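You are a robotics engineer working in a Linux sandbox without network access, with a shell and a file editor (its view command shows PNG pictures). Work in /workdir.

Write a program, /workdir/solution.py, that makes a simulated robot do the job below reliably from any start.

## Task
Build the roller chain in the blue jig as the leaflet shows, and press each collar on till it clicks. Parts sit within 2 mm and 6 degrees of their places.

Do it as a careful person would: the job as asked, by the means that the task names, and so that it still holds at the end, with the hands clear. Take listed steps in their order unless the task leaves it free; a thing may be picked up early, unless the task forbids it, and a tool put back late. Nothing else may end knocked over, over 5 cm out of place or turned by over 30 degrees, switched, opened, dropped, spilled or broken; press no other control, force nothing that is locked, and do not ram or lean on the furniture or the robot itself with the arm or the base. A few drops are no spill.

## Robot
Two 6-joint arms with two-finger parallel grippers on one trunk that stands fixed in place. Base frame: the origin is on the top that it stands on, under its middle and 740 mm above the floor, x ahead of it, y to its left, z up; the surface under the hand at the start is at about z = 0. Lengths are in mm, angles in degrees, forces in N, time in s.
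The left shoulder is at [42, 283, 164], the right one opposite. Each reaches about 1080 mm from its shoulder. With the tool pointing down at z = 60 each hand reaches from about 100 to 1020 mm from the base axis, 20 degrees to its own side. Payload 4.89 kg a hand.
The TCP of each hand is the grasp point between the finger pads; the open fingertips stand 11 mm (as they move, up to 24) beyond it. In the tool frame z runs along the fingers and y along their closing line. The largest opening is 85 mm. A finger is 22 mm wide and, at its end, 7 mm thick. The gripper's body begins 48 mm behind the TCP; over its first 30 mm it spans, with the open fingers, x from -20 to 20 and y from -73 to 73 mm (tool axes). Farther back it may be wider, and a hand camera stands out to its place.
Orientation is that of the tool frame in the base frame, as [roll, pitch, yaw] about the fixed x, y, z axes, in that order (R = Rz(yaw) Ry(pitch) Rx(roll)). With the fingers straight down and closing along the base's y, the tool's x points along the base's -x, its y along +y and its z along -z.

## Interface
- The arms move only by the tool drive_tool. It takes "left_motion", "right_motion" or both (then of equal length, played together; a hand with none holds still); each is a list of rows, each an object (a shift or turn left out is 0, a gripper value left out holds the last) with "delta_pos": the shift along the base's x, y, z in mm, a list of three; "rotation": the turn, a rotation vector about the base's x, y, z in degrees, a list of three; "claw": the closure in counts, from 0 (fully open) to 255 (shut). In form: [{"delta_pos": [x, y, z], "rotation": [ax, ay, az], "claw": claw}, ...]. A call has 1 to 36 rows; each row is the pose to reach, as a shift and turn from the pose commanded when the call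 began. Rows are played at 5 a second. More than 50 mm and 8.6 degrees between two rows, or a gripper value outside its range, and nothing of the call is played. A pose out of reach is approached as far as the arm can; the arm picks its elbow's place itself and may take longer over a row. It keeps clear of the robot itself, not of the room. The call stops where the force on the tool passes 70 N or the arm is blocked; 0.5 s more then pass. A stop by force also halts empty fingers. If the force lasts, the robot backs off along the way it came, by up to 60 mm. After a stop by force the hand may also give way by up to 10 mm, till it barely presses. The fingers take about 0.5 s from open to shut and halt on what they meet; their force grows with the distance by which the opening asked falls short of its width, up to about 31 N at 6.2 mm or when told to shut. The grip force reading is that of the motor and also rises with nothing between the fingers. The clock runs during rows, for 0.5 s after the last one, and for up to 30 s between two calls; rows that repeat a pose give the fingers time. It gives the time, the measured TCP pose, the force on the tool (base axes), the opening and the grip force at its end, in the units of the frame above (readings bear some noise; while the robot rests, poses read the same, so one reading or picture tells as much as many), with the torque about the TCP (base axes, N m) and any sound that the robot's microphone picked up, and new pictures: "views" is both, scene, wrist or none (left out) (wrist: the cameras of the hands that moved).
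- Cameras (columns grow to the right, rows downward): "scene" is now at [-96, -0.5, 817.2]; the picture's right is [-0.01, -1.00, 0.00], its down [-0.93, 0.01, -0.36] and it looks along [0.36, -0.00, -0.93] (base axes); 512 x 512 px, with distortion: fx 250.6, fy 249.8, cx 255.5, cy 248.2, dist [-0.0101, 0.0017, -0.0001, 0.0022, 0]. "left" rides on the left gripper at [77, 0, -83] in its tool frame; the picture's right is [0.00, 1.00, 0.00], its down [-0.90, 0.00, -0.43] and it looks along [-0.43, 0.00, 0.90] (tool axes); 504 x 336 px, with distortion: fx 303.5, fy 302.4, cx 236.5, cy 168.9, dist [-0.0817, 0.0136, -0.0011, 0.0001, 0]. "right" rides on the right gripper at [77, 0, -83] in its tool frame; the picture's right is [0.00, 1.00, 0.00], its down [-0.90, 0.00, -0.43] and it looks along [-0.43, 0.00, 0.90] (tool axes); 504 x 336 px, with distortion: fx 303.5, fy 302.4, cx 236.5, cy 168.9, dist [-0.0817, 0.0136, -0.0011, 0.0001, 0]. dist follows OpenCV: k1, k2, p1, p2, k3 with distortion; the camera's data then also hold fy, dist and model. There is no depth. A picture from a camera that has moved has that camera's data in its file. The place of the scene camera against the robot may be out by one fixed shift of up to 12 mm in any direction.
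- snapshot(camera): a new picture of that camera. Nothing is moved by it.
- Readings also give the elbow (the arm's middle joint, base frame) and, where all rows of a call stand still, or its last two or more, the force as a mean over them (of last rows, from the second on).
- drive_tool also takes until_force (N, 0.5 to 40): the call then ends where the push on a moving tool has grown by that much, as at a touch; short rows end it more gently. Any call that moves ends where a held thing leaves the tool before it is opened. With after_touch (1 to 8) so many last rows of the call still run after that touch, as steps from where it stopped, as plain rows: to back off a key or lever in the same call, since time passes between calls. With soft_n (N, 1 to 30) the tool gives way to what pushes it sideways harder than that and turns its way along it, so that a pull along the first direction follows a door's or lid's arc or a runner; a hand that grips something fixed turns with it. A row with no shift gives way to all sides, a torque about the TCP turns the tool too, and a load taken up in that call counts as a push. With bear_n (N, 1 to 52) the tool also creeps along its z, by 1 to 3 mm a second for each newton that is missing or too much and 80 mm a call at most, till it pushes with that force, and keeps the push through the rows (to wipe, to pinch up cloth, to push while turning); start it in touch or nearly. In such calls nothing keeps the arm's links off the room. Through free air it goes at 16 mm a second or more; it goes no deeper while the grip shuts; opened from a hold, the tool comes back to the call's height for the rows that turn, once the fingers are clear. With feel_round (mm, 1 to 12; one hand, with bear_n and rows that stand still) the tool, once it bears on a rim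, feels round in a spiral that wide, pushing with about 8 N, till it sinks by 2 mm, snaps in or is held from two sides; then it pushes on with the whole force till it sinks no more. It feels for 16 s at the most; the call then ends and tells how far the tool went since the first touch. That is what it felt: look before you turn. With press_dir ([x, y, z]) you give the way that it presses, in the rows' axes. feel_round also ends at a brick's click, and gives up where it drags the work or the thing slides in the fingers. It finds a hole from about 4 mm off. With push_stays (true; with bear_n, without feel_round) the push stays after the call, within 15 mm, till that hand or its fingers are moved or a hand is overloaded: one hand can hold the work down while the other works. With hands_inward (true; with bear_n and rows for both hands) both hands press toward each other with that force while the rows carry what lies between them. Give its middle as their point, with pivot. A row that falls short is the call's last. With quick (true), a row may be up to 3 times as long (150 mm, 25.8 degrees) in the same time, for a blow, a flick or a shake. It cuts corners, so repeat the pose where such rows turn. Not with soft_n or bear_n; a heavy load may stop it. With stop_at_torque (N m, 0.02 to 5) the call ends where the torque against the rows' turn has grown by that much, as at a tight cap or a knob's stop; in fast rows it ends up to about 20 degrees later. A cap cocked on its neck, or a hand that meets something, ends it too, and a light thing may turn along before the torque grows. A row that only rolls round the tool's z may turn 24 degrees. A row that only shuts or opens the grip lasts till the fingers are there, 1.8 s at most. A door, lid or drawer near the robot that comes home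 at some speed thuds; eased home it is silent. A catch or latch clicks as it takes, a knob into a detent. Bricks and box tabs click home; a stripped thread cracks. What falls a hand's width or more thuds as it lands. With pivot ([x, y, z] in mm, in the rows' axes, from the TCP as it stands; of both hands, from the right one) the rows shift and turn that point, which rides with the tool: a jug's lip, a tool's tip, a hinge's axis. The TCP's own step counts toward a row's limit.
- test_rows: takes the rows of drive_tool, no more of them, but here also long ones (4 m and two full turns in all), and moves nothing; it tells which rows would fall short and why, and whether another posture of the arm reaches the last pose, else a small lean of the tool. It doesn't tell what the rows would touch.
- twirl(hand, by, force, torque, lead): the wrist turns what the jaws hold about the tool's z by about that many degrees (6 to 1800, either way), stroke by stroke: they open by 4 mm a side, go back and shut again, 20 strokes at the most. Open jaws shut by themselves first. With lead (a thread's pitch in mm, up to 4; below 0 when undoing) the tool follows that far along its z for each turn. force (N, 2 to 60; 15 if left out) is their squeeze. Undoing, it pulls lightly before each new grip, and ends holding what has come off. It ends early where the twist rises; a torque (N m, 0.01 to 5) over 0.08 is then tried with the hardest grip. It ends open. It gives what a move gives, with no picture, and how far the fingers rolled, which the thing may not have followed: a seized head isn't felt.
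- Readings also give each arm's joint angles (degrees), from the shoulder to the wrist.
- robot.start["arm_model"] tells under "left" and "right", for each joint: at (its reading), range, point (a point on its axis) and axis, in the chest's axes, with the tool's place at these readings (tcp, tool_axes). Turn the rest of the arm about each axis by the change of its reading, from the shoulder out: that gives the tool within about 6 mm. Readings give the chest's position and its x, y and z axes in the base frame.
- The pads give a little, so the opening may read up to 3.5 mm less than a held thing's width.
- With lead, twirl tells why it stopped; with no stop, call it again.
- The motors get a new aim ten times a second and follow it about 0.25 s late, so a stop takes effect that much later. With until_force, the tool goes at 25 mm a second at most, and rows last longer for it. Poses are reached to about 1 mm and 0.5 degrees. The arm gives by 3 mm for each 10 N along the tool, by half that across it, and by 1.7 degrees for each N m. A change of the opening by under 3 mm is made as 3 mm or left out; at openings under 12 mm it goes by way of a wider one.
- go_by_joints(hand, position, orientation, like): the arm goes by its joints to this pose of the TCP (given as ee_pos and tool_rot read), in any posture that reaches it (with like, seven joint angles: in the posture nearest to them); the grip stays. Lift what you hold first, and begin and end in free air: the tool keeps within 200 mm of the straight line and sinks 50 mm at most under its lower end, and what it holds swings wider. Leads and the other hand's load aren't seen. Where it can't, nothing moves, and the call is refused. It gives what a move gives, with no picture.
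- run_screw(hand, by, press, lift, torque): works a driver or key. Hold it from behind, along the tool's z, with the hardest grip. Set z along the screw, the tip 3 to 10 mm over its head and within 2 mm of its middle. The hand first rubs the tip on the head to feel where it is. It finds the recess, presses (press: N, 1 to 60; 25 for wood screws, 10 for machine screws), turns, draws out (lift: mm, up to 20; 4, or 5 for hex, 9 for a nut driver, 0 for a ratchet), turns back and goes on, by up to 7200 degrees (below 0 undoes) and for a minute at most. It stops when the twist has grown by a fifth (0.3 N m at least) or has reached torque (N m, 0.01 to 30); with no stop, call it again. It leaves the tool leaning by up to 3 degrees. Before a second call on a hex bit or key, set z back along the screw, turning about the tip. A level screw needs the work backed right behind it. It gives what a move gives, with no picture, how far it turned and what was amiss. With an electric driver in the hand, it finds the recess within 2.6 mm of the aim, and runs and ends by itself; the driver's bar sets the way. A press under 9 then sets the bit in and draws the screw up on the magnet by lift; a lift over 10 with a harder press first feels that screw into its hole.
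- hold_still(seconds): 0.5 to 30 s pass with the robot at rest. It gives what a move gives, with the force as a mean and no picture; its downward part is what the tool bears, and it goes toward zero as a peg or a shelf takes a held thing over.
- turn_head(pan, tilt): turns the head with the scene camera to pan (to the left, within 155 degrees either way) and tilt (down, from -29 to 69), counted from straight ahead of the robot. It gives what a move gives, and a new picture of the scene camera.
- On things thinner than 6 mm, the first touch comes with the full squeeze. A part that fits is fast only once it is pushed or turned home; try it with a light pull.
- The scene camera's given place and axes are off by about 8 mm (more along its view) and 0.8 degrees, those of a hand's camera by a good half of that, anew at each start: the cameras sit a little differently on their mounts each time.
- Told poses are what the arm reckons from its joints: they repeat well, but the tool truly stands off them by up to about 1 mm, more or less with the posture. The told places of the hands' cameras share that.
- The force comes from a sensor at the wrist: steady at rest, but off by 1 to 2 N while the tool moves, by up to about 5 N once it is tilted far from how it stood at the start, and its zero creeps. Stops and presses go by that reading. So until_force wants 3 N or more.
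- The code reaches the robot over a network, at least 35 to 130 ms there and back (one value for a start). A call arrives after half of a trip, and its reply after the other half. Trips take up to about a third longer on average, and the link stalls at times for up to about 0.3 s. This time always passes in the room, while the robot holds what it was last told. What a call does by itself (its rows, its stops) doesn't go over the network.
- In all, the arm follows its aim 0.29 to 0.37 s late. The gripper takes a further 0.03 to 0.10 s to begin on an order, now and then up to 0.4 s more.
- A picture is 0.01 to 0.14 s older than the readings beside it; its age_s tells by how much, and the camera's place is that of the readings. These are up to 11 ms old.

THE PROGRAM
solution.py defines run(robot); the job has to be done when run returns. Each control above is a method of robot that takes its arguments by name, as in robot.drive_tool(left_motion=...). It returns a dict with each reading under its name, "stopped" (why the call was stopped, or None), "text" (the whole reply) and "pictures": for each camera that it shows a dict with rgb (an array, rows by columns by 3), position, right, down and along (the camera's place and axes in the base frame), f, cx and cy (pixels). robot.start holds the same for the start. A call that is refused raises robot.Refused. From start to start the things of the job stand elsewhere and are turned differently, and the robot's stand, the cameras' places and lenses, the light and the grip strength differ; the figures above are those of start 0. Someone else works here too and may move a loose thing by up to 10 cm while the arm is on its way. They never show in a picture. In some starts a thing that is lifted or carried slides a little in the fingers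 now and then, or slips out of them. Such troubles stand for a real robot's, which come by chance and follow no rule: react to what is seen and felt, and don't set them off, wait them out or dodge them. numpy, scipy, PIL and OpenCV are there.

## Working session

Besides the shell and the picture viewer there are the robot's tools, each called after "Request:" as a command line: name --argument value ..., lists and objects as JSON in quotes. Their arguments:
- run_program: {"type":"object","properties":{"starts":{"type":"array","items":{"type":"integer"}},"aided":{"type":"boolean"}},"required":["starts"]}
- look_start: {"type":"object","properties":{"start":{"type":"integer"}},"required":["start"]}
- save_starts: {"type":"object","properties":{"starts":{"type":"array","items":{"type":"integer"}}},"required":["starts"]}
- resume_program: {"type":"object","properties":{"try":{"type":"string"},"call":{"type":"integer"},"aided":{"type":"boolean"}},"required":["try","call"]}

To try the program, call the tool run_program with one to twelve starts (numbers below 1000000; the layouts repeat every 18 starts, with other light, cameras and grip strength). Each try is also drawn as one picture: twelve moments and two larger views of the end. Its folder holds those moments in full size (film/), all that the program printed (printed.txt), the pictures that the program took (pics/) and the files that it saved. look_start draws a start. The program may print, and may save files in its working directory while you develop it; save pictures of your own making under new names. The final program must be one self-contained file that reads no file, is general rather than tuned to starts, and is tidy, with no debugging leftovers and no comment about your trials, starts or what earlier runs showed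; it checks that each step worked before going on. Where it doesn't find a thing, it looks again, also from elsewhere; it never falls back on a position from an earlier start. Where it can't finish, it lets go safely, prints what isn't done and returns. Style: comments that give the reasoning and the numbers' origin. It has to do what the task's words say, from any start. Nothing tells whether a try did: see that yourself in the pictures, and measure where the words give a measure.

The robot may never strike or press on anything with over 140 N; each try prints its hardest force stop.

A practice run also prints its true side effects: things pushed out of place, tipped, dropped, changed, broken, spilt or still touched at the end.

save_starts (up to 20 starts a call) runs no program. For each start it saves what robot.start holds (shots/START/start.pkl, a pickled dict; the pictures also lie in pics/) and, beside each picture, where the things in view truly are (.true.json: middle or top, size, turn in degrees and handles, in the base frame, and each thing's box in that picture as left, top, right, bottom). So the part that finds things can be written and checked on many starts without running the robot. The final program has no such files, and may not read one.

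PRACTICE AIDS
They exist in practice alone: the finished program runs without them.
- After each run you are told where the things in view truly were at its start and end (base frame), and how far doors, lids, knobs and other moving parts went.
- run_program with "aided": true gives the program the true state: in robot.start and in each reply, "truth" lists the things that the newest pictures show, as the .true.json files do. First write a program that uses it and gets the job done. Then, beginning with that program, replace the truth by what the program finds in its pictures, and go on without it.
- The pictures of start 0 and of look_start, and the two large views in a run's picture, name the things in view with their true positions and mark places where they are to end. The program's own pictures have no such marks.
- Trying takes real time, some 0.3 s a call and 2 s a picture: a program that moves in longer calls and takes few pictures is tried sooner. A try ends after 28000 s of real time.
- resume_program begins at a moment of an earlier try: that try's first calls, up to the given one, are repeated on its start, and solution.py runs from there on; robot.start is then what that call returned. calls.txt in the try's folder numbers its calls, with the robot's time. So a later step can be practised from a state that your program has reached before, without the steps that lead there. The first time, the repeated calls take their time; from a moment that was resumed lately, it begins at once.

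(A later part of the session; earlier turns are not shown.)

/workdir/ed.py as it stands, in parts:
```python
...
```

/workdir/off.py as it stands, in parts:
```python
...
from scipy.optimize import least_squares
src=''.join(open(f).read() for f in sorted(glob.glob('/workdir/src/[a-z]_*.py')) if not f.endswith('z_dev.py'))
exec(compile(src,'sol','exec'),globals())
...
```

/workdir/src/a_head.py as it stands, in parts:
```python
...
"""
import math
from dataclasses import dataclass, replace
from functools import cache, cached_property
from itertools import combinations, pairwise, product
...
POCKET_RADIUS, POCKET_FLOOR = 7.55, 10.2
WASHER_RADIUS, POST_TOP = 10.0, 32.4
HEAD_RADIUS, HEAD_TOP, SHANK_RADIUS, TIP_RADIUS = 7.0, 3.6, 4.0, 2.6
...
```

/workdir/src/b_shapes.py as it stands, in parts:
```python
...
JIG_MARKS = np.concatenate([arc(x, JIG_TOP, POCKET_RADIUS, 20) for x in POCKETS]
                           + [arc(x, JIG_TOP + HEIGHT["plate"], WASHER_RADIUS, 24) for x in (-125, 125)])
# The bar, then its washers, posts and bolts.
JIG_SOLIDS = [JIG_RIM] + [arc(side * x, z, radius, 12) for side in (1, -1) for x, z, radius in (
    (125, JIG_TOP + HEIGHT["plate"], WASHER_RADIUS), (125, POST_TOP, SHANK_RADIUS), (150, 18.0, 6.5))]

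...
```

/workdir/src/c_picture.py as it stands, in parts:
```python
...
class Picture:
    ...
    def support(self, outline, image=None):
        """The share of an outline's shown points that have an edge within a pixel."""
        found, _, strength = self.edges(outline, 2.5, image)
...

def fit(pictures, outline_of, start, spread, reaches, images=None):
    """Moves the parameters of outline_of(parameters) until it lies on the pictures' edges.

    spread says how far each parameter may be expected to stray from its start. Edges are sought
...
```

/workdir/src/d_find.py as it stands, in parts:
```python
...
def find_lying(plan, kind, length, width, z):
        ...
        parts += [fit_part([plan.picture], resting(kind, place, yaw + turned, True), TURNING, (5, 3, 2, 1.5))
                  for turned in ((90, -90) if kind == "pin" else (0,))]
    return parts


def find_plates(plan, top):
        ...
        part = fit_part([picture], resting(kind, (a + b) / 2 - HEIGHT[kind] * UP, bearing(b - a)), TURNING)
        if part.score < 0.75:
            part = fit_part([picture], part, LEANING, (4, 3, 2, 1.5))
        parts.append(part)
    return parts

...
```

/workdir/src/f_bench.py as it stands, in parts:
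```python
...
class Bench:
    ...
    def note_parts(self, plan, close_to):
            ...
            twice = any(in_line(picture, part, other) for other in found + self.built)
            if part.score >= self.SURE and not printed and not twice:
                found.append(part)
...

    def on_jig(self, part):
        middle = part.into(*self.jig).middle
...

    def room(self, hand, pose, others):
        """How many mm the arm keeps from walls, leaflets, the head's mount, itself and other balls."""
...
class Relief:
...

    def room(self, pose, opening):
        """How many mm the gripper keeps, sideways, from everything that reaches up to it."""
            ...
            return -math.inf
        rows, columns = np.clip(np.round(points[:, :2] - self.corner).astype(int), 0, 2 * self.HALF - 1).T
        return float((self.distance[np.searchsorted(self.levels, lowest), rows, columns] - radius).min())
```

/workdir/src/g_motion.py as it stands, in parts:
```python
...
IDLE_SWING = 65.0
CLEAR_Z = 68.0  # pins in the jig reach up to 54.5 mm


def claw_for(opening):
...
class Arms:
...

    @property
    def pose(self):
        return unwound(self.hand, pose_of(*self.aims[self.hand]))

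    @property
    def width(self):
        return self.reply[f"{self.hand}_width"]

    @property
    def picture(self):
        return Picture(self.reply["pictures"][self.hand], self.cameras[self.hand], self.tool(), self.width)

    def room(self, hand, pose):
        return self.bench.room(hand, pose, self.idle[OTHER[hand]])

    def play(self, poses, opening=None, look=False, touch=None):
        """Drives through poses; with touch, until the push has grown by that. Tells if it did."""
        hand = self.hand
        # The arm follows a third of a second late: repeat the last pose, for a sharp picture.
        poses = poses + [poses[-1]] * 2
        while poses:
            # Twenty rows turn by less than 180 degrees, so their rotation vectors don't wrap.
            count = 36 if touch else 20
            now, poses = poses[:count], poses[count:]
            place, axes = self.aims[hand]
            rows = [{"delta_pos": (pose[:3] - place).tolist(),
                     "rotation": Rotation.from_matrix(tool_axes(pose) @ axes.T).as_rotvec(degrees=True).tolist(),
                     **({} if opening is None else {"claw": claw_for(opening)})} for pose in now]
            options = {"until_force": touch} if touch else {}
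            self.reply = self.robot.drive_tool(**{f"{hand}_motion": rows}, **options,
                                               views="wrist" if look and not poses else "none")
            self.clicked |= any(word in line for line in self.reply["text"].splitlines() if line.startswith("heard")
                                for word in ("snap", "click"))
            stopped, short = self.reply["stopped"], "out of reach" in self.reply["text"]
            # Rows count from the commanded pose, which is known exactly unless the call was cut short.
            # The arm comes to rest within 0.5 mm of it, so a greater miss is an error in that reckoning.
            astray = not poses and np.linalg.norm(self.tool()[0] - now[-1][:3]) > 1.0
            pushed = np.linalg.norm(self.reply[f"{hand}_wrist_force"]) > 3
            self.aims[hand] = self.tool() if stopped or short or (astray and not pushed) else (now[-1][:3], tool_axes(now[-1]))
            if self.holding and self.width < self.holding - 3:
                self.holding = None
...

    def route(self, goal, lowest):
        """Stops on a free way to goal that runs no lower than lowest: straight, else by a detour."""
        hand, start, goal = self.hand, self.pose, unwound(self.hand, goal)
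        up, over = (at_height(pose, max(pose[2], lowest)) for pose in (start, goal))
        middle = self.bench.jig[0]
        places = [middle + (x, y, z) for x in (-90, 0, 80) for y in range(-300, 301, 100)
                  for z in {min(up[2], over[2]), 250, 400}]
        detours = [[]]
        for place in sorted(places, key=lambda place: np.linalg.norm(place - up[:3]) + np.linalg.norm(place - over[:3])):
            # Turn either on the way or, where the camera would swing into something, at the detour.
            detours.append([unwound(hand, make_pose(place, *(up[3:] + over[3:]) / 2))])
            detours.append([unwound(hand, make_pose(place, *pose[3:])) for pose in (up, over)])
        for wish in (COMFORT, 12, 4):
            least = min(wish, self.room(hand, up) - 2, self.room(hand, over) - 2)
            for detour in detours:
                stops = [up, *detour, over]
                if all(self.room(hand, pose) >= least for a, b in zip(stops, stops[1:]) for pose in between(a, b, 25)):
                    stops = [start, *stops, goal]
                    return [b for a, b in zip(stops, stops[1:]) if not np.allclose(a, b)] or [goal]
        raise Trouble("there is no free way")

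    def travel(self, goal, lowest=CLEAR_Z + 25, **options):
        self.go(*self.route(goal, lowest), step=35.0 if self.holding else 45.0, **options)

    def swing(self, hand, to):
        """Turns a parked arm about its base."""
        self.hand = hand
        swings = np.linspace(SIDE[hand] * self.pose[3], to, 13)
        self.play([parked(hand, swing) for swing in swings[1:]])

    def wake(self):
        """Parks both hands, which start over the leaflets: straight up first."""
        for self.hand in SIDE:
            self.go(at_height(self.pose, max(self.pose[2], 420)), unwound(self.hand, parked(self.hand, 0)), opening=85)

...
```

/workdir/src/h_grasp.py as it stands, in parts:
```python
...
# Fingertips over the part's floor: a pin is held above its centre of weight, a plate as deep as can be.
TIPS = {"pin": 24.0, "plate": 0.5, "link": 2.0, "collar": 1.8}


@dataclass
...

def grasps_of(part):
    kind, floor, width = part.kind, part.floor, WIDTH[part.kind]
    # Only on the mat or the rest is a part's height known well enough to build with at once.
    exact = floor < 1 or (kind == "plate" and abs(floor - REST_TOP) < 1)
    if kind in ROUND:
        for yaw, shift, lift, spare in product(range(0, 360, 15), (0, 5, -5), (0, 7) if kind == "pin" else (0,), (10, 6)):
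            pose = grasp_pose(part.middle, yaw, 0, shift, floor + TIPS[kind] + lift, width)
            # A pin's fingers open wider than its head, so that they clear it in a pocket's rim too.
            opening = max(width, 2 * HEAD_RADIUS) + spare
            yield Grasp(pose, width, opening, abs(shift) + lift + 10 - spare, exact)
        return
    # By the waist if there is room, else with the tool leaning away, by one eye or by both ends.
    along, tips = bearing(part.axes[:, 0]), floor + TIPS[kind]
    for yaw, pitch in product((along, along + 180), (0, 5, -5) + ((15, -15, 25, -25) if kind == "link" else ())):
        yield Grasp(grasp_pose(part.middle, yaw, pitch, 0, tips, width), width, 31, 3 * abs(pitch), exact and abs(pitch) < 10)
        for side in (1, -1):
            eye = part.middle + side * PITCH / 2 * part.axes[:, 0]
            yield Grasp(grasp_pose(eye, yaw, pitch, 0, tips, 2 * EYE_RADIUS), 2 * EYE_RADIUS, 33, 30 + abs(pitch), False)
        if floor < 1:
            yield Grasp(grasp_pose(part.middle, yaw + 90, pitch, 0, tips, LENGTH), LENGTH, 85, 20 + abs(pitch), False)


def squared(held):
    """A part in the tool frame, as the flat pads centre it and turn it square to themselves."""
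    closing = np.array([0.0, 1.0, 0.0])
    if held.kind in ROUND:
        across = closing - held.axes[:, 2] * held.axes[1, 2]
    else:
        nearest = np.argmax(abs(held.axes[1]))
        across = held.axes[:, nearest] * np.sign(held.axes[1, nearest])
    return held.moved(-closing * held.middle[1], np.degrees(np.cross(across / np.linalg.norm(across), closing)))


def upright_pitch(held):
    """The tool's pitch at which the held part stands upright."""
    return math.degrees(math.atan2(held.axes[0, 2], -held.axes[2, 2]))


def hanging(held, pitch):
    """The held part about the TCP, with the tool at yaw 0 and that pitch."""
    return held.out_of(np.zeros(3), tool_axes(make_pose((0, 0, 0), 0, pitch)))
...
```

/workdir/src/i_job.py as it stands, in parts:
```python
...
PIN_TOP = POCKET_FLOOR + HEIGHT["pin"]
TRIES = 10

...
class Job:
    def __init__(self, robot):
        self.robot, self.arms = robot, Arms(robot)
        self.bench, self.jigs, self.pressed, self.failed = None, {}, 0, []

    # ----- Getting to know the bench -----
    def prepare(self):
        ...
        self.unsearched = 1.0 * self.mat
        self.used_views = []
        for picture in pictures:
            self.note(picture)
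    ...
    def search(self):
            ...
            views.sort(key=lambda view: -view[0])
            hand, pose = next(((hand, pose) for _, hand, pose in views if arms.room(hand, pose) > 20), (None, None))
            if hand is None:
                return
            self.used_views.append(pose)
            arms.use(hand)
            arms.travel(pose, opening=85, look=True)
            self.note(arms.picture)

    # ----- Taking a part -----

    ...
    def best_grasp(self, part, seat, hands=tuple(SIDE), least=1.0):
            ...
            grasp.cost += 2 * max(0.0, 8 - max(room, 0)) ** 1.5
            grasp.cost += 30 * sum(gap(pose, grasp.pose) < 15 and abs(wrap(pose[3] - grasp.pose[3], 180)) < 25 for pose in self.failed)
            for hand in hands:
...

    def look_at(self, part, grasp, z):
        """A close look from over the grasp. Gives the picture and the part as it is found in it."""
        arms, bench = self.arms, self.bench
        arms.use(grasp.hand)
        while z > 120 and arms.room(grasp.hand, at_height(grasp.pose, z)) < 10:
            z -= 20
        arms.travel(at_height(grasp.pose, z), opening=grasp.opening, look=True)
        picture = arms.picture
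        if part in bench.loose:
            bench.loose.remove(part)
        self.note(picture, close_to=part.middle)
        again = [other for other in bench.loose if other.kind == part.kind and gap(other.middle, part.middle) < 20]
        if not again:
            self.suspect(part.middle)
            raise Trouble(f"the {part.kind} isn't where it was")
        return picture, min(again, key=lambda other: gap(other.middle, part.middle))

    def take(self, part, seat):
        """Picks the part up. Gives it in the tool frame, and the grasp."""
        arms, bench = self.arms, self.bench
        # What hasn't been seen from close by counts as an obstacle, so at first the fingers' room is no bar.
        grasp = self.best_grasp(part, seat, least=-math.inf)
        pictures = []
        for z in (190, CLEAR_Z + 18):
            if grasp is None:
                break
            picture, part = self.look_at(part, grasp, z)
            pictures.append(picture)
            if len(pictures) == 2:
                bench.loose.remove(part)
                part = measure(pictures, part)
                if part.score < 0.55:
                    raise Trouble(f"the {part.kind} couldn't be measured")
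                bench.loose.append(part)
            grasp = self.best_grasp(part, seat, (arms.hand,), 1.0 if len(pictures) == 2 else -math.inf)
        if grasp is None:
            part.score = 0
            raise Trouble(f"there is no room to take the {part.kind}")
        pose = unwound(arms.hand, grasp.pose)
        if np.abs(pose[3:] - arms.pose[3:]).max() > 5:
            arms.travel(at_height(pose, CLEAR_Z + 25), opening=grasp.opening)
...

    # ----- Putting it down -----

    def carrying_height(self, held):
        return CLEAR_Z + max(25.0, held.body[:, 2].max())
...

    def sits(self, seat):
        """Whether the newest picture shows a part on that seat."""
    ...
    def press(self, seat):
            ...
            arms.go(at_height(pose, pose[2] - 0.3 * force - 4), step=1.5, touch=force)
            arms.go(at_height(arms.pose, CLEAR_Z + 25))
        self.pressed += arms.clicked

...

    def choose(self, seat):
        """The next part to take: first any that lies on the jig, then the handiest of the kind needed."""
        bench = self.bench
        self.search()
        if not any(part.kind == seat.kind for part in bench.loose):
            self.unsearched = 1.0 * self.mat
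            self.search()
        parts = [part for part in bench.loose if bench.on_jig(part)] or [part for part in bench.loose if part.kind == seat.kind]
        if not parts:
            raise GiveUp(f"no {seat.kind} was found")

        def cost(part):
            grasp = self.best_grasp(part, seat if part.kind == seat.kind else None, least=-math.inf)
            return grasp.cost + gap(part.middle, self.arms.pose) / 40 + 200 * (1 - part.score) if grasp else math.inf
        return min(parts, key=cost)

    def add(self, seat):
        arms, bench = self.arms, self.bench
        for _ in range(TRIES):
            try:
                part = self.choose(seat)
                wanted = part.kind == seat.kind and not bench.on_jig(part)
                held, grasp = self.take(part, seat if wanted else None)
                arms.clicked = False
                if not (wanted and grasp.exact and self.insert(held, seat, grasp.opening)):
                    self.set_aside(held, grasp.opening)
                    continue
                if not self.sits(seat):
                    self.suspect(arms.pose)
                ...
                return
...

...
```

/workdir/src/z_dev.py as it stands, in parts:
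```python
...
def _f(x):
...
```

```bash
cd /workdir && python3 - <<'EOF'
from ed import *
cut('c_picture.py','''        """The share of an outline's shown''','''

def fit(''','''        """The share of an outline's shown points that have an edge within a pixel; 1.5 for blurred patches."""
        found, _, strength = self.edges(outline, 3, image)
        miss = np.linalg.norm(found - self.pixels(outline[:, 0]), axis=1) / (1 if image is None else 1.5)
        shown = self.shows(outline[:, 0]).sum()
        return float((ramp(strength, 3, 9) * ramp(miss, 1.4, 0.7)).sum() / max(shown, len(outline) / 2))
''')
sub('c_picture.py','self.edges(outline, 3, image)','self.edges(outline, 2.5 if image is None else 3.5, image)')
EOF
python3 t.py | awk '{print $2,$3,$5,$6}' | tr '\n' ';' ; cat > t13.py <<'EOF'
from t9 import *
for s in map(int,sys.argv[1:]):
    F=sorted(glob.glob(f'runs/006_start{s}/pics/*scene.png'))
    sc=pic(F[1],Camera()); jig=S[s][1]; align(sc,jig); B=Bench(sc,jig)
    T=[(k,np.array(t['centre'])) for n,k in NAMES.items() for t in data.things(s,n)]+[('pin',np.r_[p,22]) for p in data.PIN[s%18]]+[('collar',np.array(p)) for p in data.COL[s%18]]
    out=[]; t0=time.time(); P=pics(s)[::2]
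    for i,p in enumerate(P):
        B.loose=[]; B.note(p)
        for q in B.loose:
            if q.kind=='collar': continue
            ok=any(k==q.kind and gap(c,q.middle)<9 for k,c in T) and not q.lying
            if not ok or q.lean>1 : out.append(f"{2*i}:{q.kind}{q.middle.round().astype(int)}l{q.lean:.0f} {q.score:.2f}{'' if not ok else ' ok'}")
    print(s,len(P),round((time.time()-t0)/len(P),1),' | '.join(out),flush=True)
EOF
(python3 t13.py 19 20 21 23 24 25 26 > o1.txt &  python3 t13.py 27 29 31 32 35 > o2.txt; wait); echo; cat o1.txt o2.txt
```

```text
45 d87 [0.83, 0.61];46 d81 [0.8, 0.45];47 d81 [0.94, 0.61];48 d295 [0.79, 0.6];55 d395 [1.0, 0.75];56 d404 [] None;70 d96 [0.94, 0.67];71 d94 [0.82, 0.64];73 d270 [] None;100 d270 [0.79, 0.4];109 d214 [0.81, 0.6];110 d115 [0.85, 0.62];111 d71 [0.88, 0.7];111 d287 [0.82, 0.64];112 d217 [0.88, 0.65];113 d140 [0.96, 0.73];113 d11 [0.71, 0.98];114 d206 [0.94, 0.63];114 d327 [0.92, 0.71];47 d84 [0.52, 0.84];48 d79 [0.61, 0.83];49 d78 [0.63, 0.96];50 d354 [0.56, 0.83];57 d200 [0.55, 0.7];58 d196 [0.26, 0.24];64 d253 [] None;77 d231 [0.79, 0.6];77 d404 [0.26, 0.19];96 d136 [0.6, 0.85];108 d235 [0.84, 0.41];117 d167 [0.78, 0.62];117 d39 [0.54, 0.78];118 d75 [0.94, 0.65];118 d238 [0.68, 0.82];119 d238 [0.83, 0.62];119 d126 [0.6, 0.92];120 d178 [0.93, 0.67];120 d176 [0.7, 0.92];120 d227 [0.61, 0.8];
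19 8 1.6 4:plate[ 355 -289   19]l2 0.98 ok | 14:plate[ 269 -301   16]l2 0.91 ok
20 8 1.8 0:link[ 327 -167   15]l3 0.98 ok | 14:plate[ 297 -321   11]l4 0.92 ok
21 8 1.7 4:plate[ 346 -381   18]l4 1.00 ok | 6:pin[258 392   5]l95 0.75 | 12:link[358  -3  18]l4 0.99 ok | 14:plate[ 214 -386   12]l2 0.96
23 8 1.7 0:link[ 370 -147   13]l1 0.99 ok | 4:plate[ 361 -422   18]l3 1.00 ok | 14:plate[ 231 -407    9]l3 0.95 ok
24 8 1.7 14:plate[ 185 -350   13]l2 0.93 ok | 14:plate[ 274 -359   11]l4 0.93 ok
25 8 1.6 4:plate[ 391 -284   19]l2 1.00 ok | 4:plate[ 476 -258   17]l2 0.97 ok | 6:pin[267 489   5]l95 0.80
26 8 1.6 
27 8 1.7 0:pin[211 167  22]l0 1.00 | 4:plate[ 348 -285   18]l2 1.00 ok | 6:pin[180 241  22]l0 1.00 | 6:pin[211 167  22]l0 1.00 | 12:pin[210 166  22]l0 1.00 | 12:pin[179 240  22]l0 1.00 | 14:plate[ 352 -289   10]l5 0.92 ok | 14:plate[ 260 -286   15]l3 0.90 ok
29 8 1.7 10:pin[ 326 -102    5]l95 0.83 | 12:link[ 361 -221   16]l3 0.98 ok
31 8 1.8 0:pin[426 231   5]l95 0.83 | 4:plate[ 293 -279   18]l2 1.00 ok | 6:pin[248 277  22]l0 1.00 | 6:pin[ 44 232  22]l0 1.00 | 6:pin[214  83  36]l0 0.76 | 12:pin[253 275  22]l0 1.00 | 14:link[ 111 -118   13]l5 0.98 ok | 14:plate[ 295 -280   14]l2 0.98 ok | 14:plate[ 208 -303   13]l3 0.98 ok | 14:plate[ 252 -291   15]l2 0.97 ok
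32 8 1.7 0:pin[202  65  22]l0 1.00 | 4:link[ 363 -195   14]l1 0.99 ok | 6:pin[203  66  22]l0 0.99 | 10:pin[201  66  22]l0 1.00 | 12:pin[201  66  22]l0 1.00 | 12:link[357 -69  19]l3 0.99 ok
35 8 1.7 6:pin[176 151  22]l0 1.00 | 12:pin[176 151  22]l0 1.00 | 14:plate[ 342 -253   15]l2 0.91 ok | 14:plate[ 300 -267   17]l1 0.91 ok
```

```bash
cd /workdir && cat > t.py <<'EOF'
from t9 import *
ims=[]
for s,i,c in ((21,6,(258,392,5)),(25,6,(267,489,5)),(29,10,(326,-102,5)),(31,0,(426,231,5)),(31,6,(214,83,36)),(21,14,(214,-386,12))):
    p=pics(s)[i]; F=[q for q in find_parts(Plan(p)) if gap(q.middle,c)<5]
    ims.append(lab(crop(p,c,60,3,[max(F,key=lambda q:q.score)]),s))
sheet(ims,3)
EOF
python3 t.py
```

```text
(no output)
```

View /workdir/v/a.png

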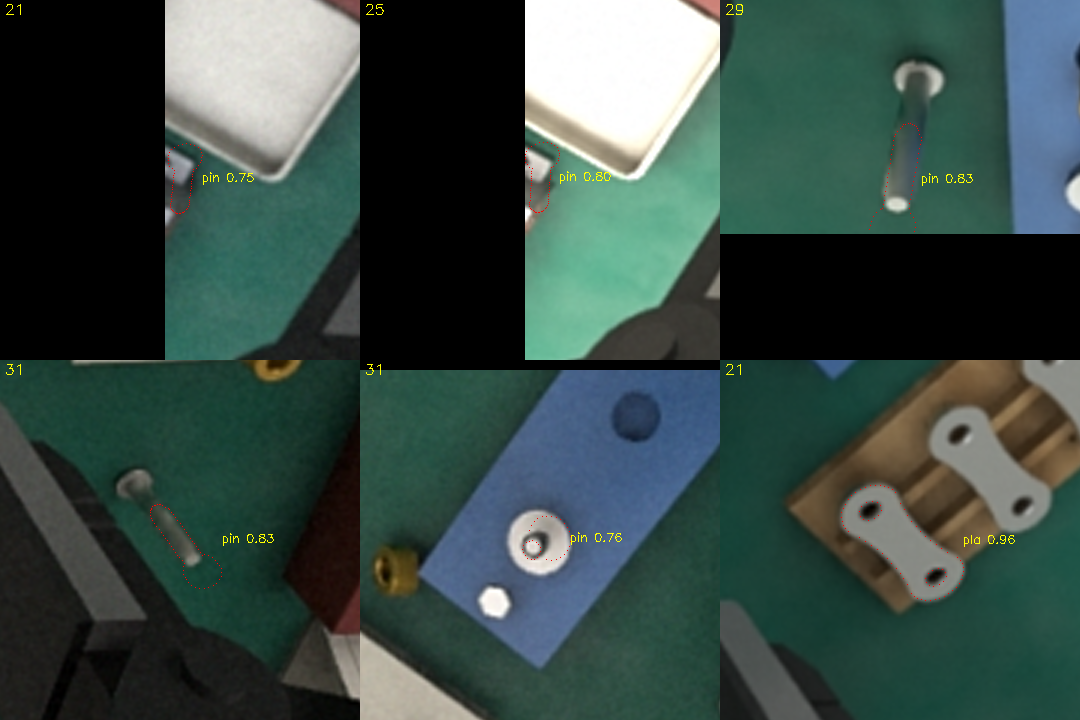

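```bash
cd /workdir && python3 - <<'EOF'
from ed import *
f='d_find.py'
sub(f,'''                  for turned in ((90, -90) if kind == "pin" else (0,))]
    return parts
''','''                  for turned in ((90, -90) if kind == "pin" else (0,))]
    # Half hidden, too many things look like a bar.
    return [part for part in parts if plan.picture.shows(part.body, border=8).all()]
''')
sub(f,'''        if part.score < 0.75:
            part = fit_part([picture], part, LEANING, (4, 3, 2, 1.5))
        parts.append(part)
''','''        leaning = part if part.score > 0.8 else fit_part([picture], part, LEANING, (4, 3, 2, 1.5))
        parts.append(leaning if leaning.lean > 5 else part)
''')
f='f_bench.py'
sub(f,'''            if part.score >= self.SURE and not printed and not twice:''','''            post = part.kind == "pin" and gap(abs(part.into(*self.jig).middle), (POST_X, 0)) < 14
            if part.score >= self.SURE and not (printed or twice or post):''')
sub('a_head.py','WASHER_RADIUS, POST_TOP = 10.0, 32.4','POST_X, WASHER_RADIUS, POST_TOP = 125.0, 10.0, 32.4')
sub('b_shapes.py','for x in (-125, 125)','for x in (-POST_X, POST_X)')
sub('b_shapes.py','(125, JIG_TOP + HEIGHT["plate"], WASHER_RADIUS), (125, POST_TOP','(POST_X, JIG_TOP + HEIGHT["plate"], WASHER_RADIUS), (POST_X, POST_TOP')
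sub(f,'''    def room(self, pose, opening):''','''    def cells(self, points):
        return tuple(np.clip(np.round(points[:, :2] - self.corner).astype(int), 0, 2 * self.HALF - 1).T)

    def hidden(self, part, eye):
        """The share of a part, and of a margin round it, that can't be seen from there."""
        points = part.top + (part.body - part.middle)[::6] * (1.4, 1.4, 0)
        rays = np.linspace(points, points + 0.3 * (eye - points), 16).reshape(-1, 3)
        return float((self.height[self.cells(rays)] > rays[:, 2]).reshape(16, -1).any(0).mean())

    def room(self, pose, opening):''')
cut(f,'        rows, columns = np.clip(np.round(points[:, :2] - self.corner)','\n\n\n' if False else None,'''        return float((self.distance[(np.searchsorted(self.levels, lowest), *self.cells(points))] - radius).min())


''')

f='g_motion.py'
cut(f,'    def route(self','    def travel(self','''    def route(self, goal, lowest):
        """Stops on the shortest roomy way to goal that runs no lower than lowest."""
        hand, start, goal = self.hand, self.pose, unwound(self.hand, goal)
        up, over = (at_height(pose, max(pose[2], lowest)) for pose in (start, goal))
        wish = min(COMFORT, self.room(hand, up), self.room(hand, over)) - 2

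        @cache
        def penalty(a, b):
            room = min(self.room(hand, pose) for pose in between(stops[a], stops[b], 25))
            return 40 * max(0.0, wish - room) if room >= min(wish, 4) else math.inf

        stops = [up, over]
        if penalty(0, 1) > 0:
            places = product((-90, 0, 70, 140), range(-300, 301, 100), (min(up[2], over[2]), 300))
            detours = (unwound(hand, make_pose(self.bench.jig[0] + place, *end[3:])) for place in places for end in (up, over))
            stops += [pose for pose in detours if self.room(hand, pose) > wish]
        # A degree takes as long as 5 mm, a stop as 60 mm. Only the legs of the best way so far are checked.
        spots = np.array(stops) * (1, 1, 1, 5, 5)
        lengths = np.linalg.norm(spots[:, None] - spots, axis=2) + 60
        costs = lengths.copy()
        for _ in range(1500):
            before, chain = dijkstra(costs, indices=0, return_predecessors=True)[1], [1]
            if before[1] < 0:
                break
            while chain[0] != 0:
                chain.insert(0, before[chain[0]])
            leg = next((leg for leg in pairwise(chain) if costs[leg] < lengths[leg] + penalty(*leg)), None)
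            if leg is None:
                way = [start, *(stops[k] for k in chain), goal]
                return [b for a, b in pairwise(way) if not np.allclose(a, b, atol=0.5)] or [goal]
            costs[leg] += penalty(*leg)
        raise Trouble("there is no free way")

''')
EOF
cat > t.py <<'EOF'
from t9 import *
j=job_of(35); a=j.arms; a.hand='right'
st=make_pose((260,-348,220),-90); a.aims['right']=(st[:3],tool_axes(st))
bad=[];T=[]
for x,y,yaw in product((120,190,330,460),(-470,-280,-150,36,356),range(0,360,90)):
    p=make_pose((x,y,220),yaw)
    if a.room('right',p)>20:
        t=time.time()
        try: r=a.route(p,93)
        except Trouble: bad.append((x,y,yaw,round(unwound('right',p)[3])))
        T.append(time.time()-t)
        if x==120 and yaw==270: print(r)
print(len(T),bad,np.mean(T),max(T))
EOF
python3 t.py
```

```text
[array([ 404.47, -140.09,  220.  ,  -90.  ,    0.  ]), array([174.47,  59.91, 220.  , -90.  ,   0.  ]), array([120.,  36., 220., -90.,   0.])]
35 [] 0.2579898016793387 1.0907158851623535
```

```bash
cd /workdir && python3 - <<'EOF'
from ed import *
f='h_grasp.py'
cut(f,'def grasps_of(part):','def squared','''def grasps_of(part):
    if part.lying:
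        return righting_grasps(part)
    # Only on the mat or the rest is a part's height known well enough to build with at once.
    exact = part.lean < 1 and (abs(part.floor) < 1 or (part.kind == "plate" and abs(part.floor - REST_TOP) < 1))
    return round_grasps(part, exact) if part.kind in ROUND else long_grasps(part, exact)


def round_grasps(part, exact):
    width, lifts = WIDTH[part.kind], (0, 7) if part.kind == "pin" else (0,)
    for yaw, shift, lift, spare in product(range(0, 360, 15), (0, 5, -5), lifts, (10, 6)):
        pose = grasp_pose(part.middle, yaw, 0, shift, part.floor + TIPS[part.kind] + lift, width)
        # A pin's fingers open wider than its head, so that they clear it in a pocket's rim too.
        yield Grasp(pose, width, max(width, 2 * HEAD_RADIUS) + spare, abs(shift) + lift + 10 - spare, exact)


def long_grasps(part, exact):
    """By the waist if there is room, else with the tool leaning away, by one eye or by both ends."""
    def grasp(along, yaw, pitch, width, opening, cost, exact):
        point = part.middle + along * part.axes[:, 0]
        tips = max(part.floor, point[2] - HEIGHT[part.kind] / 2 - 2) + TIPS[part.kind]
        return Grasp(grasp_pose(point, yaw, pitch, 0, tips, width), width, opening, cost, exact)

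    ahead = bearing(part.axes[:, 0])
    for yaw, pitch in product((ahead, ahead + 180), (0, 5, -5, 15, -15, 25, -25)):
        yield grasp(0, yaw, pitch, WIDTH[part.kind], 31, 3 * abs(pitch), exact and abs(pitch) < 10)
        for side in (1, -1):
            yield grasp(side * PITCH / 2, yaw, pitch, 2 * EYE_RADIUS, 33, 30 + abs(pitch), False)
        if part.floor < 1 and part.lean < 1:
            yield grasp(0, yaw + 90, pitch, LENGTH, 85, 20 + abs(pitch), False)


def righting_grasps(part):
    """Across a part on its side, with the tool leaning so that it can swing the part upright."""
    kind, ahead = part.kind, bearing(part.axes[:, 2])
    width = LENGTH if kind == "link" else WIDTH[kind]
    point = part.origin + 28 * part.axes[:, 2] if kind == "pin" else part.middle
    for yaw, pitch, aside, spare in product((ahead, ahead + 180), (-35, 50, -25, -10, 25, 0), (0, 4, -4), (11, 7)):
        # The pads' lowest corners reach under the point, which so lies equally far from both their edges.
        inset = (point[2] - part.floor) / (abs(math.sin(math.radians(pitch))) + math.cos(math.radians(pitch)))
        pose = grasp_pose(point, yaw, pitch, aside - np.sign(pitch) * max(0.0, 11 - inset), part.floor + 0.8, width)
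        needed = upright_pitch(squared(part.into(pose[:3], tool_axes(pose))))
        # Let go within 40 degrees of upright, a collar or a link falls the right way; a pin doesn't.
        short = abs(needed - np.clip(needed, *PITCH_RANGE))
        if short < (12 if kind == "pin" else 40):
            yield Grasp(pose, width, min(85, width + spare), short + 2 * abs(aside) + 11 - spare, False)


''')
sub(f,'''    return held.moved(-closing * held.middle[1], np.degrees(np.cross(across / np.linalg.norm(across), closing)))
''','''    held = held.moved(-closing * held.middle[1], np.degrees(np.cross(across / np.linalg.norm(across), closing)))
    # All but a pin are the same either way up.
    flip = held.kind != "pin" and abs(wrap(upright_pitch(held) - np.mean(PITCH_RANGE))) > 90
    return held.moved(np.zeros(3), 180 * flip * closing)
''')
sub(f,'''"link": 2.0, "collar": 1.8}
''','''"link": 2.0, "collar": 1.8}
PITCH_RANGE = (-42.0, 55.0)  # beyond it the camera or the housing opposite comes too near the mat
''')

f='f_bench.py'
cut(f,'    def on_jig(self','    def room(self, hand','''    def in_the_way(self, part):
        """Whether the fingers, which reach 31 mm to either side of the chain, could meet the part."""
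        x, y, _ = abs(part.into(*self.jig).body).T
        return bool(((x < JIG_HALF[0]) & (y < 33)).any())

''')

f='g_motion.py'
sub(f,'''            self.reply = self.robot.drive_tool(**{f"{hand}_motion": rows}, **options,
                                               views="wrist" if look and not poses else "none")
''','''            try:
                self.reply = self.robot.drive_tool(**{f"{hand}_motion": rows}, **options,
                                                   views="wrist" if look and not poses else "none")
            except self.robot.Refused as refusal:
                self.aims[hand] = self.tool()
                raise Trouble(f"a move was refused ({refusal})") from refusal
''')
sub(f,'''CLEAR_Z = 68.0  # pins in the jig reach up to 54.5 mm
''','''CLEAR_Z = 68.0  # pins in the jig reach up to 54.5 mm
HOVER_Z = 90.0  # of the TCP, so that the fingertips pass over them
''')
sub(f,'lowest=CLEAR_Z + 25','lowest=HOVER_Z')
sub(f,'''    def swing(self''','''    def rise(self, z=HOVER_Z, **options):
        self.go(at_height(self.pose, max(self.pose[2], z)), **options)

    def swing(self''')

f='i_job.py'
sub(f,'TRIES = 10','TRIES = 14')
sub(f,'''        self.bench, self.jigs, self.pressed, self.failed = None, {}, 0, []
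''','''        self.bench = self.cells = self.mat = self.unsearched = None
        self.held = self.grasp = None  # the part in the tool frame, and how it was taken
        self.jigs, self.used_views, self.failed_grasps = {}, [], []
        self.seated = self.pressed = 0
''')
sub(f,'        self.used_views = []\n','')
cut(f,'''            hand, pose = next(((hand, pose) for _''','''    # ----- Taking''','''            hand, pose = next(((hand, pose) for _, hand, pose in views if arms.room(hand, pose) > 20), (None, None))
            if hand is None:
                return
            self.used_views.append(pose)
            arms.use(hand)
            arms.travel(pose, opening=85, look=True)
            self.note(arms.picture)

''')
sub(f,'for pose in self.failed)','\n                                   for pose in self.failed_grasps)')
sub(f,'< 25 \n','< 25\n')
cut(f,'    def look_at(self','    # ----- Putting it down','''    def look_at(self, part, grasp, z):
        """A close look, from as nearly over the grasp as room and a clear sight allow.

        Gives the picture and the part as it is found in it.
        """
        arms, bench = self.arms, self.bench
        arms.use(grasp.hand)
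        relief, best = Relief(bench, part.middle, part), (math.inf, None)
        shifts = product((0, 20, -20), (0, 20, -20), (0, -40) if z > HOVER_Z + 40 else (0,), range(-180, 180, 30))
        for *shift, turned in sorted(shifts, key=lambda shift: np.abs(shift).sum()):
            cost = (np.abs(shift).sum() + abs(turned)) / 10
            if cost < best[0]:
                pose = make_pose(np.r_[part.middle[:2], z] + shift, grasp.pose[3] + turned)
                cost += cramp(arms.room(grasp.hand, pose)) + 60 * relief.hidden(part, pose[:3] + tool_axes(pose) @ CAMERA_PLACE)
                best = (cost, pose) if cost < best[0] else best
        if best[1] is None:
            raise Trouble(f"there is no room to look at the {part.kind}")
        arms.travel(best[1], opening=grasp.opening, look=True)
        picture = arms.picture
        self.note(picture, close_to=part.middle)
        again = [other for other in bench.loose if other.kind == part.kind and gap(other.middle, part.middle) < 25]
        if not again:
            self.suspect(part.middle)
            raise Trouble(f"the {part.kind} isn't where it was")
        return picture, min(again, key=lambda other: gap(other.middle, part.middle))

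    def take(self, part, seat):
        """Measures the part from close by and picks it up, for that seat if there is one."""
        arms, bench = self.arms, self.bench

        def plan(hands, least):
            grasp = self.best_grasp(part, seat, hands, least)
            if grasp is None:
                part.score = 0
                raise Trouble(f"there is no room to take the {part.kind}")
            return grasp

        # What hasn't been seen from close by counts as an obstacle, so at first the fingers' room is no bar.
        far, part = self.look_at(part, plan(SIDE, -math.inf), 190)
        near, part = self.look_at(part, plan(SIDE, -math.inf), HOVER_Z)
        bench.loose.remove(part)
        part = measure([far, near], part)
        if part.score < 0.55:
            self.suspect(part.middle)
            raise Trouble(f"the {part.kind} couldn't be measured")
        bench.loose.append(part)
        grasp = plan([arms.hand], 1.0)
        pose = unwound(arms.hand, grasp.pose)
        arms.travel(at_height(pose, pose[2] + HEIGHT[part.kind] + 15), opening=grasp.opening)
        self.failed_grasps.append(pose)
        if arms.go(pose, step=5, touch=5):
            # Fingers that met a floor but are well down the part's sides can still lift it.
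            short = arms.tool()[0][2] - pose[2]
            tips = pose[2] + short + (finger_points(grasp.width) @ tool_axes(pose)[2]).min()
            if short > 3 and (short > 8 or tips > part.body[:, 2].max() - 2):
                raise Trouble(f"the fingers met something on the way to the {part.kind}")
            grasp.exact &= short <= 3
        try:
            arms.grip(grasp.width)
        except Trouble:
            arms.release(grasp.opening)
            raise
        self.failed_grasps.pop()
        bench.loose.remove(part)
        self.held, self.grasp = squared(part.into(*arms.tool())), grasp

''')
cut(f,'    def carrying_height(self','    def sits(self','''    @property
    def carrying_height(self):
        return max(HOVER_Z, CLEAR_Z + np.linalg.norm(self.held.body[:, ::2], axis=1).max()
                   if abs(self.grasp.pose[4]) > 10 else CLEAR_Z + self.held.body[:, 2].max())

    def free_place(self, pitch):
        """The nearest pose that stands the held part on free mat, where the left arm reaches it well."""
        arms, bench, level = self.arms, self.bench, hanging(self.held, pitch)
        fingers = finger_points(arms.width) @ tool_axes(make_pose((0, 0, 0), 0, pitch))[2]
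        height = -min(level.floor, fingers.min())
        space = cv2.distanceTransform(bench.bare.astype(np.uint8), cv2.DIST_L2, 5)[::8, ::8] * bench.CELL
        for other in bench.loose:
            space = np.minimum(space, np.linalg.norm(self.cells[..., None, :2] - other.body[::4, :2], axis=3).min(2))
        space -= 0 if level.kind in ROUND else PITCH / 2
        costs = np.linalg.norm(self.cells - arms.pose[:3] * (1, 1, 0), axis=2) + 12 * np.maximum(0, 55 - space)
        for spot in self.cells[space > 25][np.argsort(costs[space > 25])]:
            if min(arms.room("left", make_pose(spot + 30 * UP, yaw)) for yaw in (0, -90)) < COMFORT:
                continue
            poses = [unwound(arms.hand, make_pose(spot + height * UP - turn(UP, yaw) @ (level.middle * (1, 1, 0)), yaw, pitch))
                     for yaw in arms.pose[3] + np.arange(0, 360, 20)]
            poses = [pose for pose in poses if min(arms.room(arms.hand, at_height(pose, z)) for z in (height, 120)) > 18]
            relief = Relief(bench, spot) if poses else None
            poses = [pose for pose in poses if relief.room(pose, self.grasp.opening) > 6]
            if poses:
                return min(poses, key=lambda pose: abs(pose[3] - arms.pose[3]))
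        return None

    def set_aside(self):
        """Stands the held part upright on the mat; where the arm can't lean so far, it is only moved."""
        arms, pitch = self.arms, float(np.clip(upright_pitch(self.held), *PITCH_RANGE))
        pose = next((pose for pose in map(self.free_place, (pitch, 0.8 * pitch, 0.0)) if pose is not None), None)
        if pose is None:
            raise Trouble("there is no free place on the mat")
        arms.travel(at_height(pose, pose[2] + 14), self.carrying_height)
        arms.go(at_height(pose, pose[2] - 8), step=2.5, touch=4)
        part = self.held.out_of(*arms.tool())
        self.bench.loose.append(resting(part.kind, part.middle * (1, 1, 0), bearing(part.axes[:, 0])))
        arms.release(self.grasp.opening)
        arms.rise()

    def has_slid(self):
        """Whether the newest picture shows the held part elsewhere in the fingers than it was taken."""
        picture = self.arms.picture
        expected = self.held.out_of(*picture.tool)
        found = fit_part([picture], expected, (2, 0.4, 0.3, 0, 4, 0.5), (5, 3, 2, 1.5), picture.tool[1])
        moved = np.linalg.norm(picture.pixels(found.body) - picture.pixels(expected.body), axis=1)
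        return found.score < 0.55 or moved.mean() > 4

    def insert(self, seat):
        """Lowers the held part on to its seat by feel, and lets go. Tells whether it got there."""
        arms, kind = self.arms, self.held.kind
        pose = unwound(arms.hand, self.seating(arms.hand, self.held, seat, arms.pose[3])[1])
        arms.travel(at_height(pose, self.carrying_height), self.carrying_height, look=True)
        if self.has_slid():
            return False
        way_in = JIG_TOP - POCKET_FLOOR if kind == "pin" else PIN_TOP - seat.origin[2]
        # The part's place is least sure along the fingers' width, so a miss is sought there first.
        for shift in ((0, 0), (1, 0), (-1, 0), (0, 0.8), (0, -0.8), (2, 0), (-2, 0)):
            aim = pose + np.r_[tool_axes(pose)[:, :2] @ shift * (0.8 if kind == "pin" else 1.3), 0, 0]
            over = at_height(aim, pose[2] + way_in + 5)
            arms.go(over)
            arms.go(at_height(aim, pose[2] - 2), step=3, touch=6)
            if arms.tool()[0][2] - pose[2] < (2.6 if kind == "pin" else 4):
                arms.release(self.grasp.opening)
                arms.rise(look=True)
                return True
            arms.rise(over[2])
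        return False

''')
sub(f,'''            arms.go(at_height(arms.pose, CLEAR_Z + 25))
        self.pressed''','''            arms.rise()
        self.pressed''')
cut(f,'    def choose(self',None,'''    def choose(self, seat):
        """The next part to take: first any that is in the way, then the handiest of the kind needed."""
        bench = self.bench
        self.search()
        if not any(part.kind == seat.kind for part in bench.loose):
            self.unsearched = 1.0 * self.mat
            self.search()
        blocking = [part for part in bench.loose if bench.in_the_way(part)]
        parts = ([part for part in blocking if part.kind != seat.kind] or blocking
                 or [part for part in bench.loose if part.kind == seat.kind])
        if not parts:
            raise GiveUp(f"no {seat.kind} was found")

        def cost(part):
            grasp = self.best_grasp(part, seat if part.kind == seat.kind else None, least=-math.inf)
            return grasp.cost + gap(part.middle, self.arms.pose) / 40 + 200 * (1 - part.score) if grasp else math.inf
        return min(parts, key=cost)

    def fill(self, seat):
        """One try at a seat, which may only get as far as setting a part aside. Tells if it is filled."""
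        arms = self.arms
        if not arms.holding:
            part = self.choose(seat)
            wanted = part.kind == seat.kind
            self.take(part, seat if wanted else None)
            arms.clicked = False
            if wanted and self.grasp.exact and self.insert(seat):
                if self.sits(seat):
                    return True
                self.suspect(arms.pose)
                raise Trouble(f"the {seat.kind} doesn't sit right")
        self.set_aside()
        return False

    def keep_trying(self, step, seat, failure):
        for _ in range(TRIES):
            try:
                if step(seat):
                    return
            except Trouble as trouble:
                print(f"Trying again, as {trouble}.")
                if isinstance(trouble, Slipped):
                    self.suspect(self.arms.pose)
                with suppress(Trouble):
                    self.arms.rise()
        raise GiveUp(failure)

    def build(self):
        for seat in SEATS:
            self.keep_trying(self.fill, seat, f"a {seat.kind} couldn't be put in")
            self.bench.built.append(seat.out_of(*self.bench.jig))
            self.seated += 1
            if seat.kind == "collar":
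                self.press(seat)

    def finish(self):
        """Puts down what is still held, if need be right where the hand is, and parks."""
        arms = self.arms
        with suppress(Trouble):
            if arms.holding:
                self.set_aside()
        with suppress(Trouble):
            if arms.holding:
                arms.go(at_height(arms.pose, 10), step=4, touch=4)
        with suppress(Trouble):
            if arms.holding:
                arms.release(self.grasp.opening)
            arms.rise()
            if self.bench:
                arms.travel(parked(arms.hand, 0))


def run(robot):
    job = Job(robot)
    try:
        job.prepare()
        job.build()
    except (GiveUp, Trouble) as reason:
        print(f"Not done: {reason}.")
    job.finish()
    print(f"{job.seated} of {len(SEATS)} parts are in, and {job.pressed} of {NEEDED['collar']} collars clicked.")


''')
sub('a_head.py','import math\n','import math\nfrom contextlib import suppress\n')
sub('z_dev.py',"'in_hand', 'insert'","'has_slid', 'insert'")
sub('z_dev.py',"def _wrap(owner","""def _held(): return _f(JOB[0].held) + ' ' + _f(JOB[0].grasp)
def _wrap(owner""")
sub('z_dev.py',"'->', _f(r)); return r","'->', _held() if name == 'take' else _f(r)); return r")
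EOF
./mk.sh; cat > collect2.py <<'EOF'

def _run(robot):
    job = Job(robot); arms = job.arms
    job.prepare(); job.search(); bench = job.bench
    names = {'pin': 'chain pin', 'plate': 'outer plate', 'link': 'roller link', 'collar': 'collar'}
    plain = grasps_of
    def truth(kind, spot):
        T = [t for t in arms.reply['truth'] if t['name'] == names[kind]]
        t = min(T, key=lambda t: gap(t['centre'], spot)); log('TRUTH', t); return t
    def peek(kind, spot):
        for dy in (0, 30, -30, 60, -60, 90, -90, 150, -150):
            pose = make_pose((spot[0], spot[1], 200), arms.pose[3] + dy)
            if arms.room(arms.hand, pose) > 15: break
        arms.travel(pose, opening=85, look=True); job.note(arms.picture)
        t = truth(kind, spot); _print(kind, t['centre'], t['tilt'], end='; '); return t
    todo = [('pin', 'lay'), ('link', 'lay'), ('collar', 'lay'), ('plate', 'rest'), ('plate', 'jig'), ('link', 'jig'), ('pin', 'jig'), ('pin', 'throw'), ('plate', 'rest2')]
    for kind, how in todo:
        try:
            _print('\n', how, end=': ')
            def mine(part):
                if how == 'lay' and kind == 'link':
                    for yaw in (90, -90):
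                        yield Grasp(grasp_pose(part.middle, bearing(part.axes[:, 0]) + yaw, -35, 0, 1, LENGTH), LENGTH, 85, 0, False)
                elif how == 'lay' and kind == 'collar':
                    for yaw in range(0, 360, 30):
                        yield Grasp(grasp_pose(part.middle, yaw, -35, 6, 0.5, 17), 17, 27, 0, False)
                else: yield from plain(part)
            globals()['grasps_of'] = mine
            parts = [p for p in bench.loose if p.kind == kind and p.score > 0 and not p.lying and not bench.in_the_way(p) and (p.floor > 10 or 'rest' not in how)]
            gs = [(job.best_grasp(p, None, least=-math.inf), p) for p in parts]
            part = min([g for g in gs if g[0]], key=lambda g: g[0].cost)[1]
            job.take(part, None); held, grasp = job.held, job.grasp
            globals()['grasps_of'] = plain
            if how == 'lay':
                p0 = upright_pitch(held)
                job.held = held.moved((0, 0, 0), (0, 55 - p0, 0))
                if abs(upright_pitch(job.held) - 55) > 1: job.held = held.moved((0, 0, 0), (0, p0 - 55, 0))
                job.set_aside(); spot = bench.loose.pop().middle
            else:
                start = arms.pose; up = at_height(start, 90 if kind != 'pin' else 110); arms.go(up)
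                if how == 'jig': up = make_pose(bench.jig[0] + ((-30, 20, 90) if kind != 'pin' else (10, 0, 110)), start[3] if kind == 'link' else 0); arms.travel(up)
                elif 'rest' in how:
                    d = heading(start[3]); d *= np.sign(d[1]); up = up + np.r_[d * (45 if how == 'rest' else 25), 0, 0]; arms.go(up)
                if how == 'throw':
                    to = bench.jig[0] - start[:3]; to[2] = 0; to /= np.linalg.norm(to); arms.holding = None
                    robot.drive_tool(**{arms.hand + '_motion': [{'delta_pos': (to * d).tolist(), **({'claw': 100} if d > 20 else {})} for d in (15, 30, 60, 90)]}, views='none'); arms.aims[arms.hand] = (up[:3] + to * 90, tool_axes(up)); arms.rise()
                    spot = up[:3] + to * 60
                else: arms.release(grasp.opening); spot = up
            t = peek(kind, spot)
            for k in range(2):
                part = min([p for p in bench.loose if p.kind == kind], key=lambda p: gap(p.middle, t['centre']))
                _print(_f(part), end='; ')
                if gap(part.middle, t['centre']) > 20:
                    arms.travel(make_pose((*t['centre'][:2], 90), arms.pose[3]), look=True); break
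                job.take(part, None); job.set_aside()
                t = peek(kind, bench.loose[-1].middle)
                if t['tilt'] < 2 or t['tilt'] > 178: break
        except Exception as e:
            _print(repr(e)); log(traceback.format_exc())
            if arms.holding: arms.release(job.grasp.opening)
            arms.rise(110)
EOF
cat collect2.py >> solution.py && python3 -m py_compile solution.py; python3 t9.py 19 2>&1 | tail -3
```

```text
1686 solution.py
    B.loose.remove(q); q=q.moved((0,0,(14 if B.on_jig(q) else 0)-q.floor)); B.loose.append(q)
                                             ^^^^^^^^
AttributeError: 'Bench' object has no attribute 'on_jig'
```

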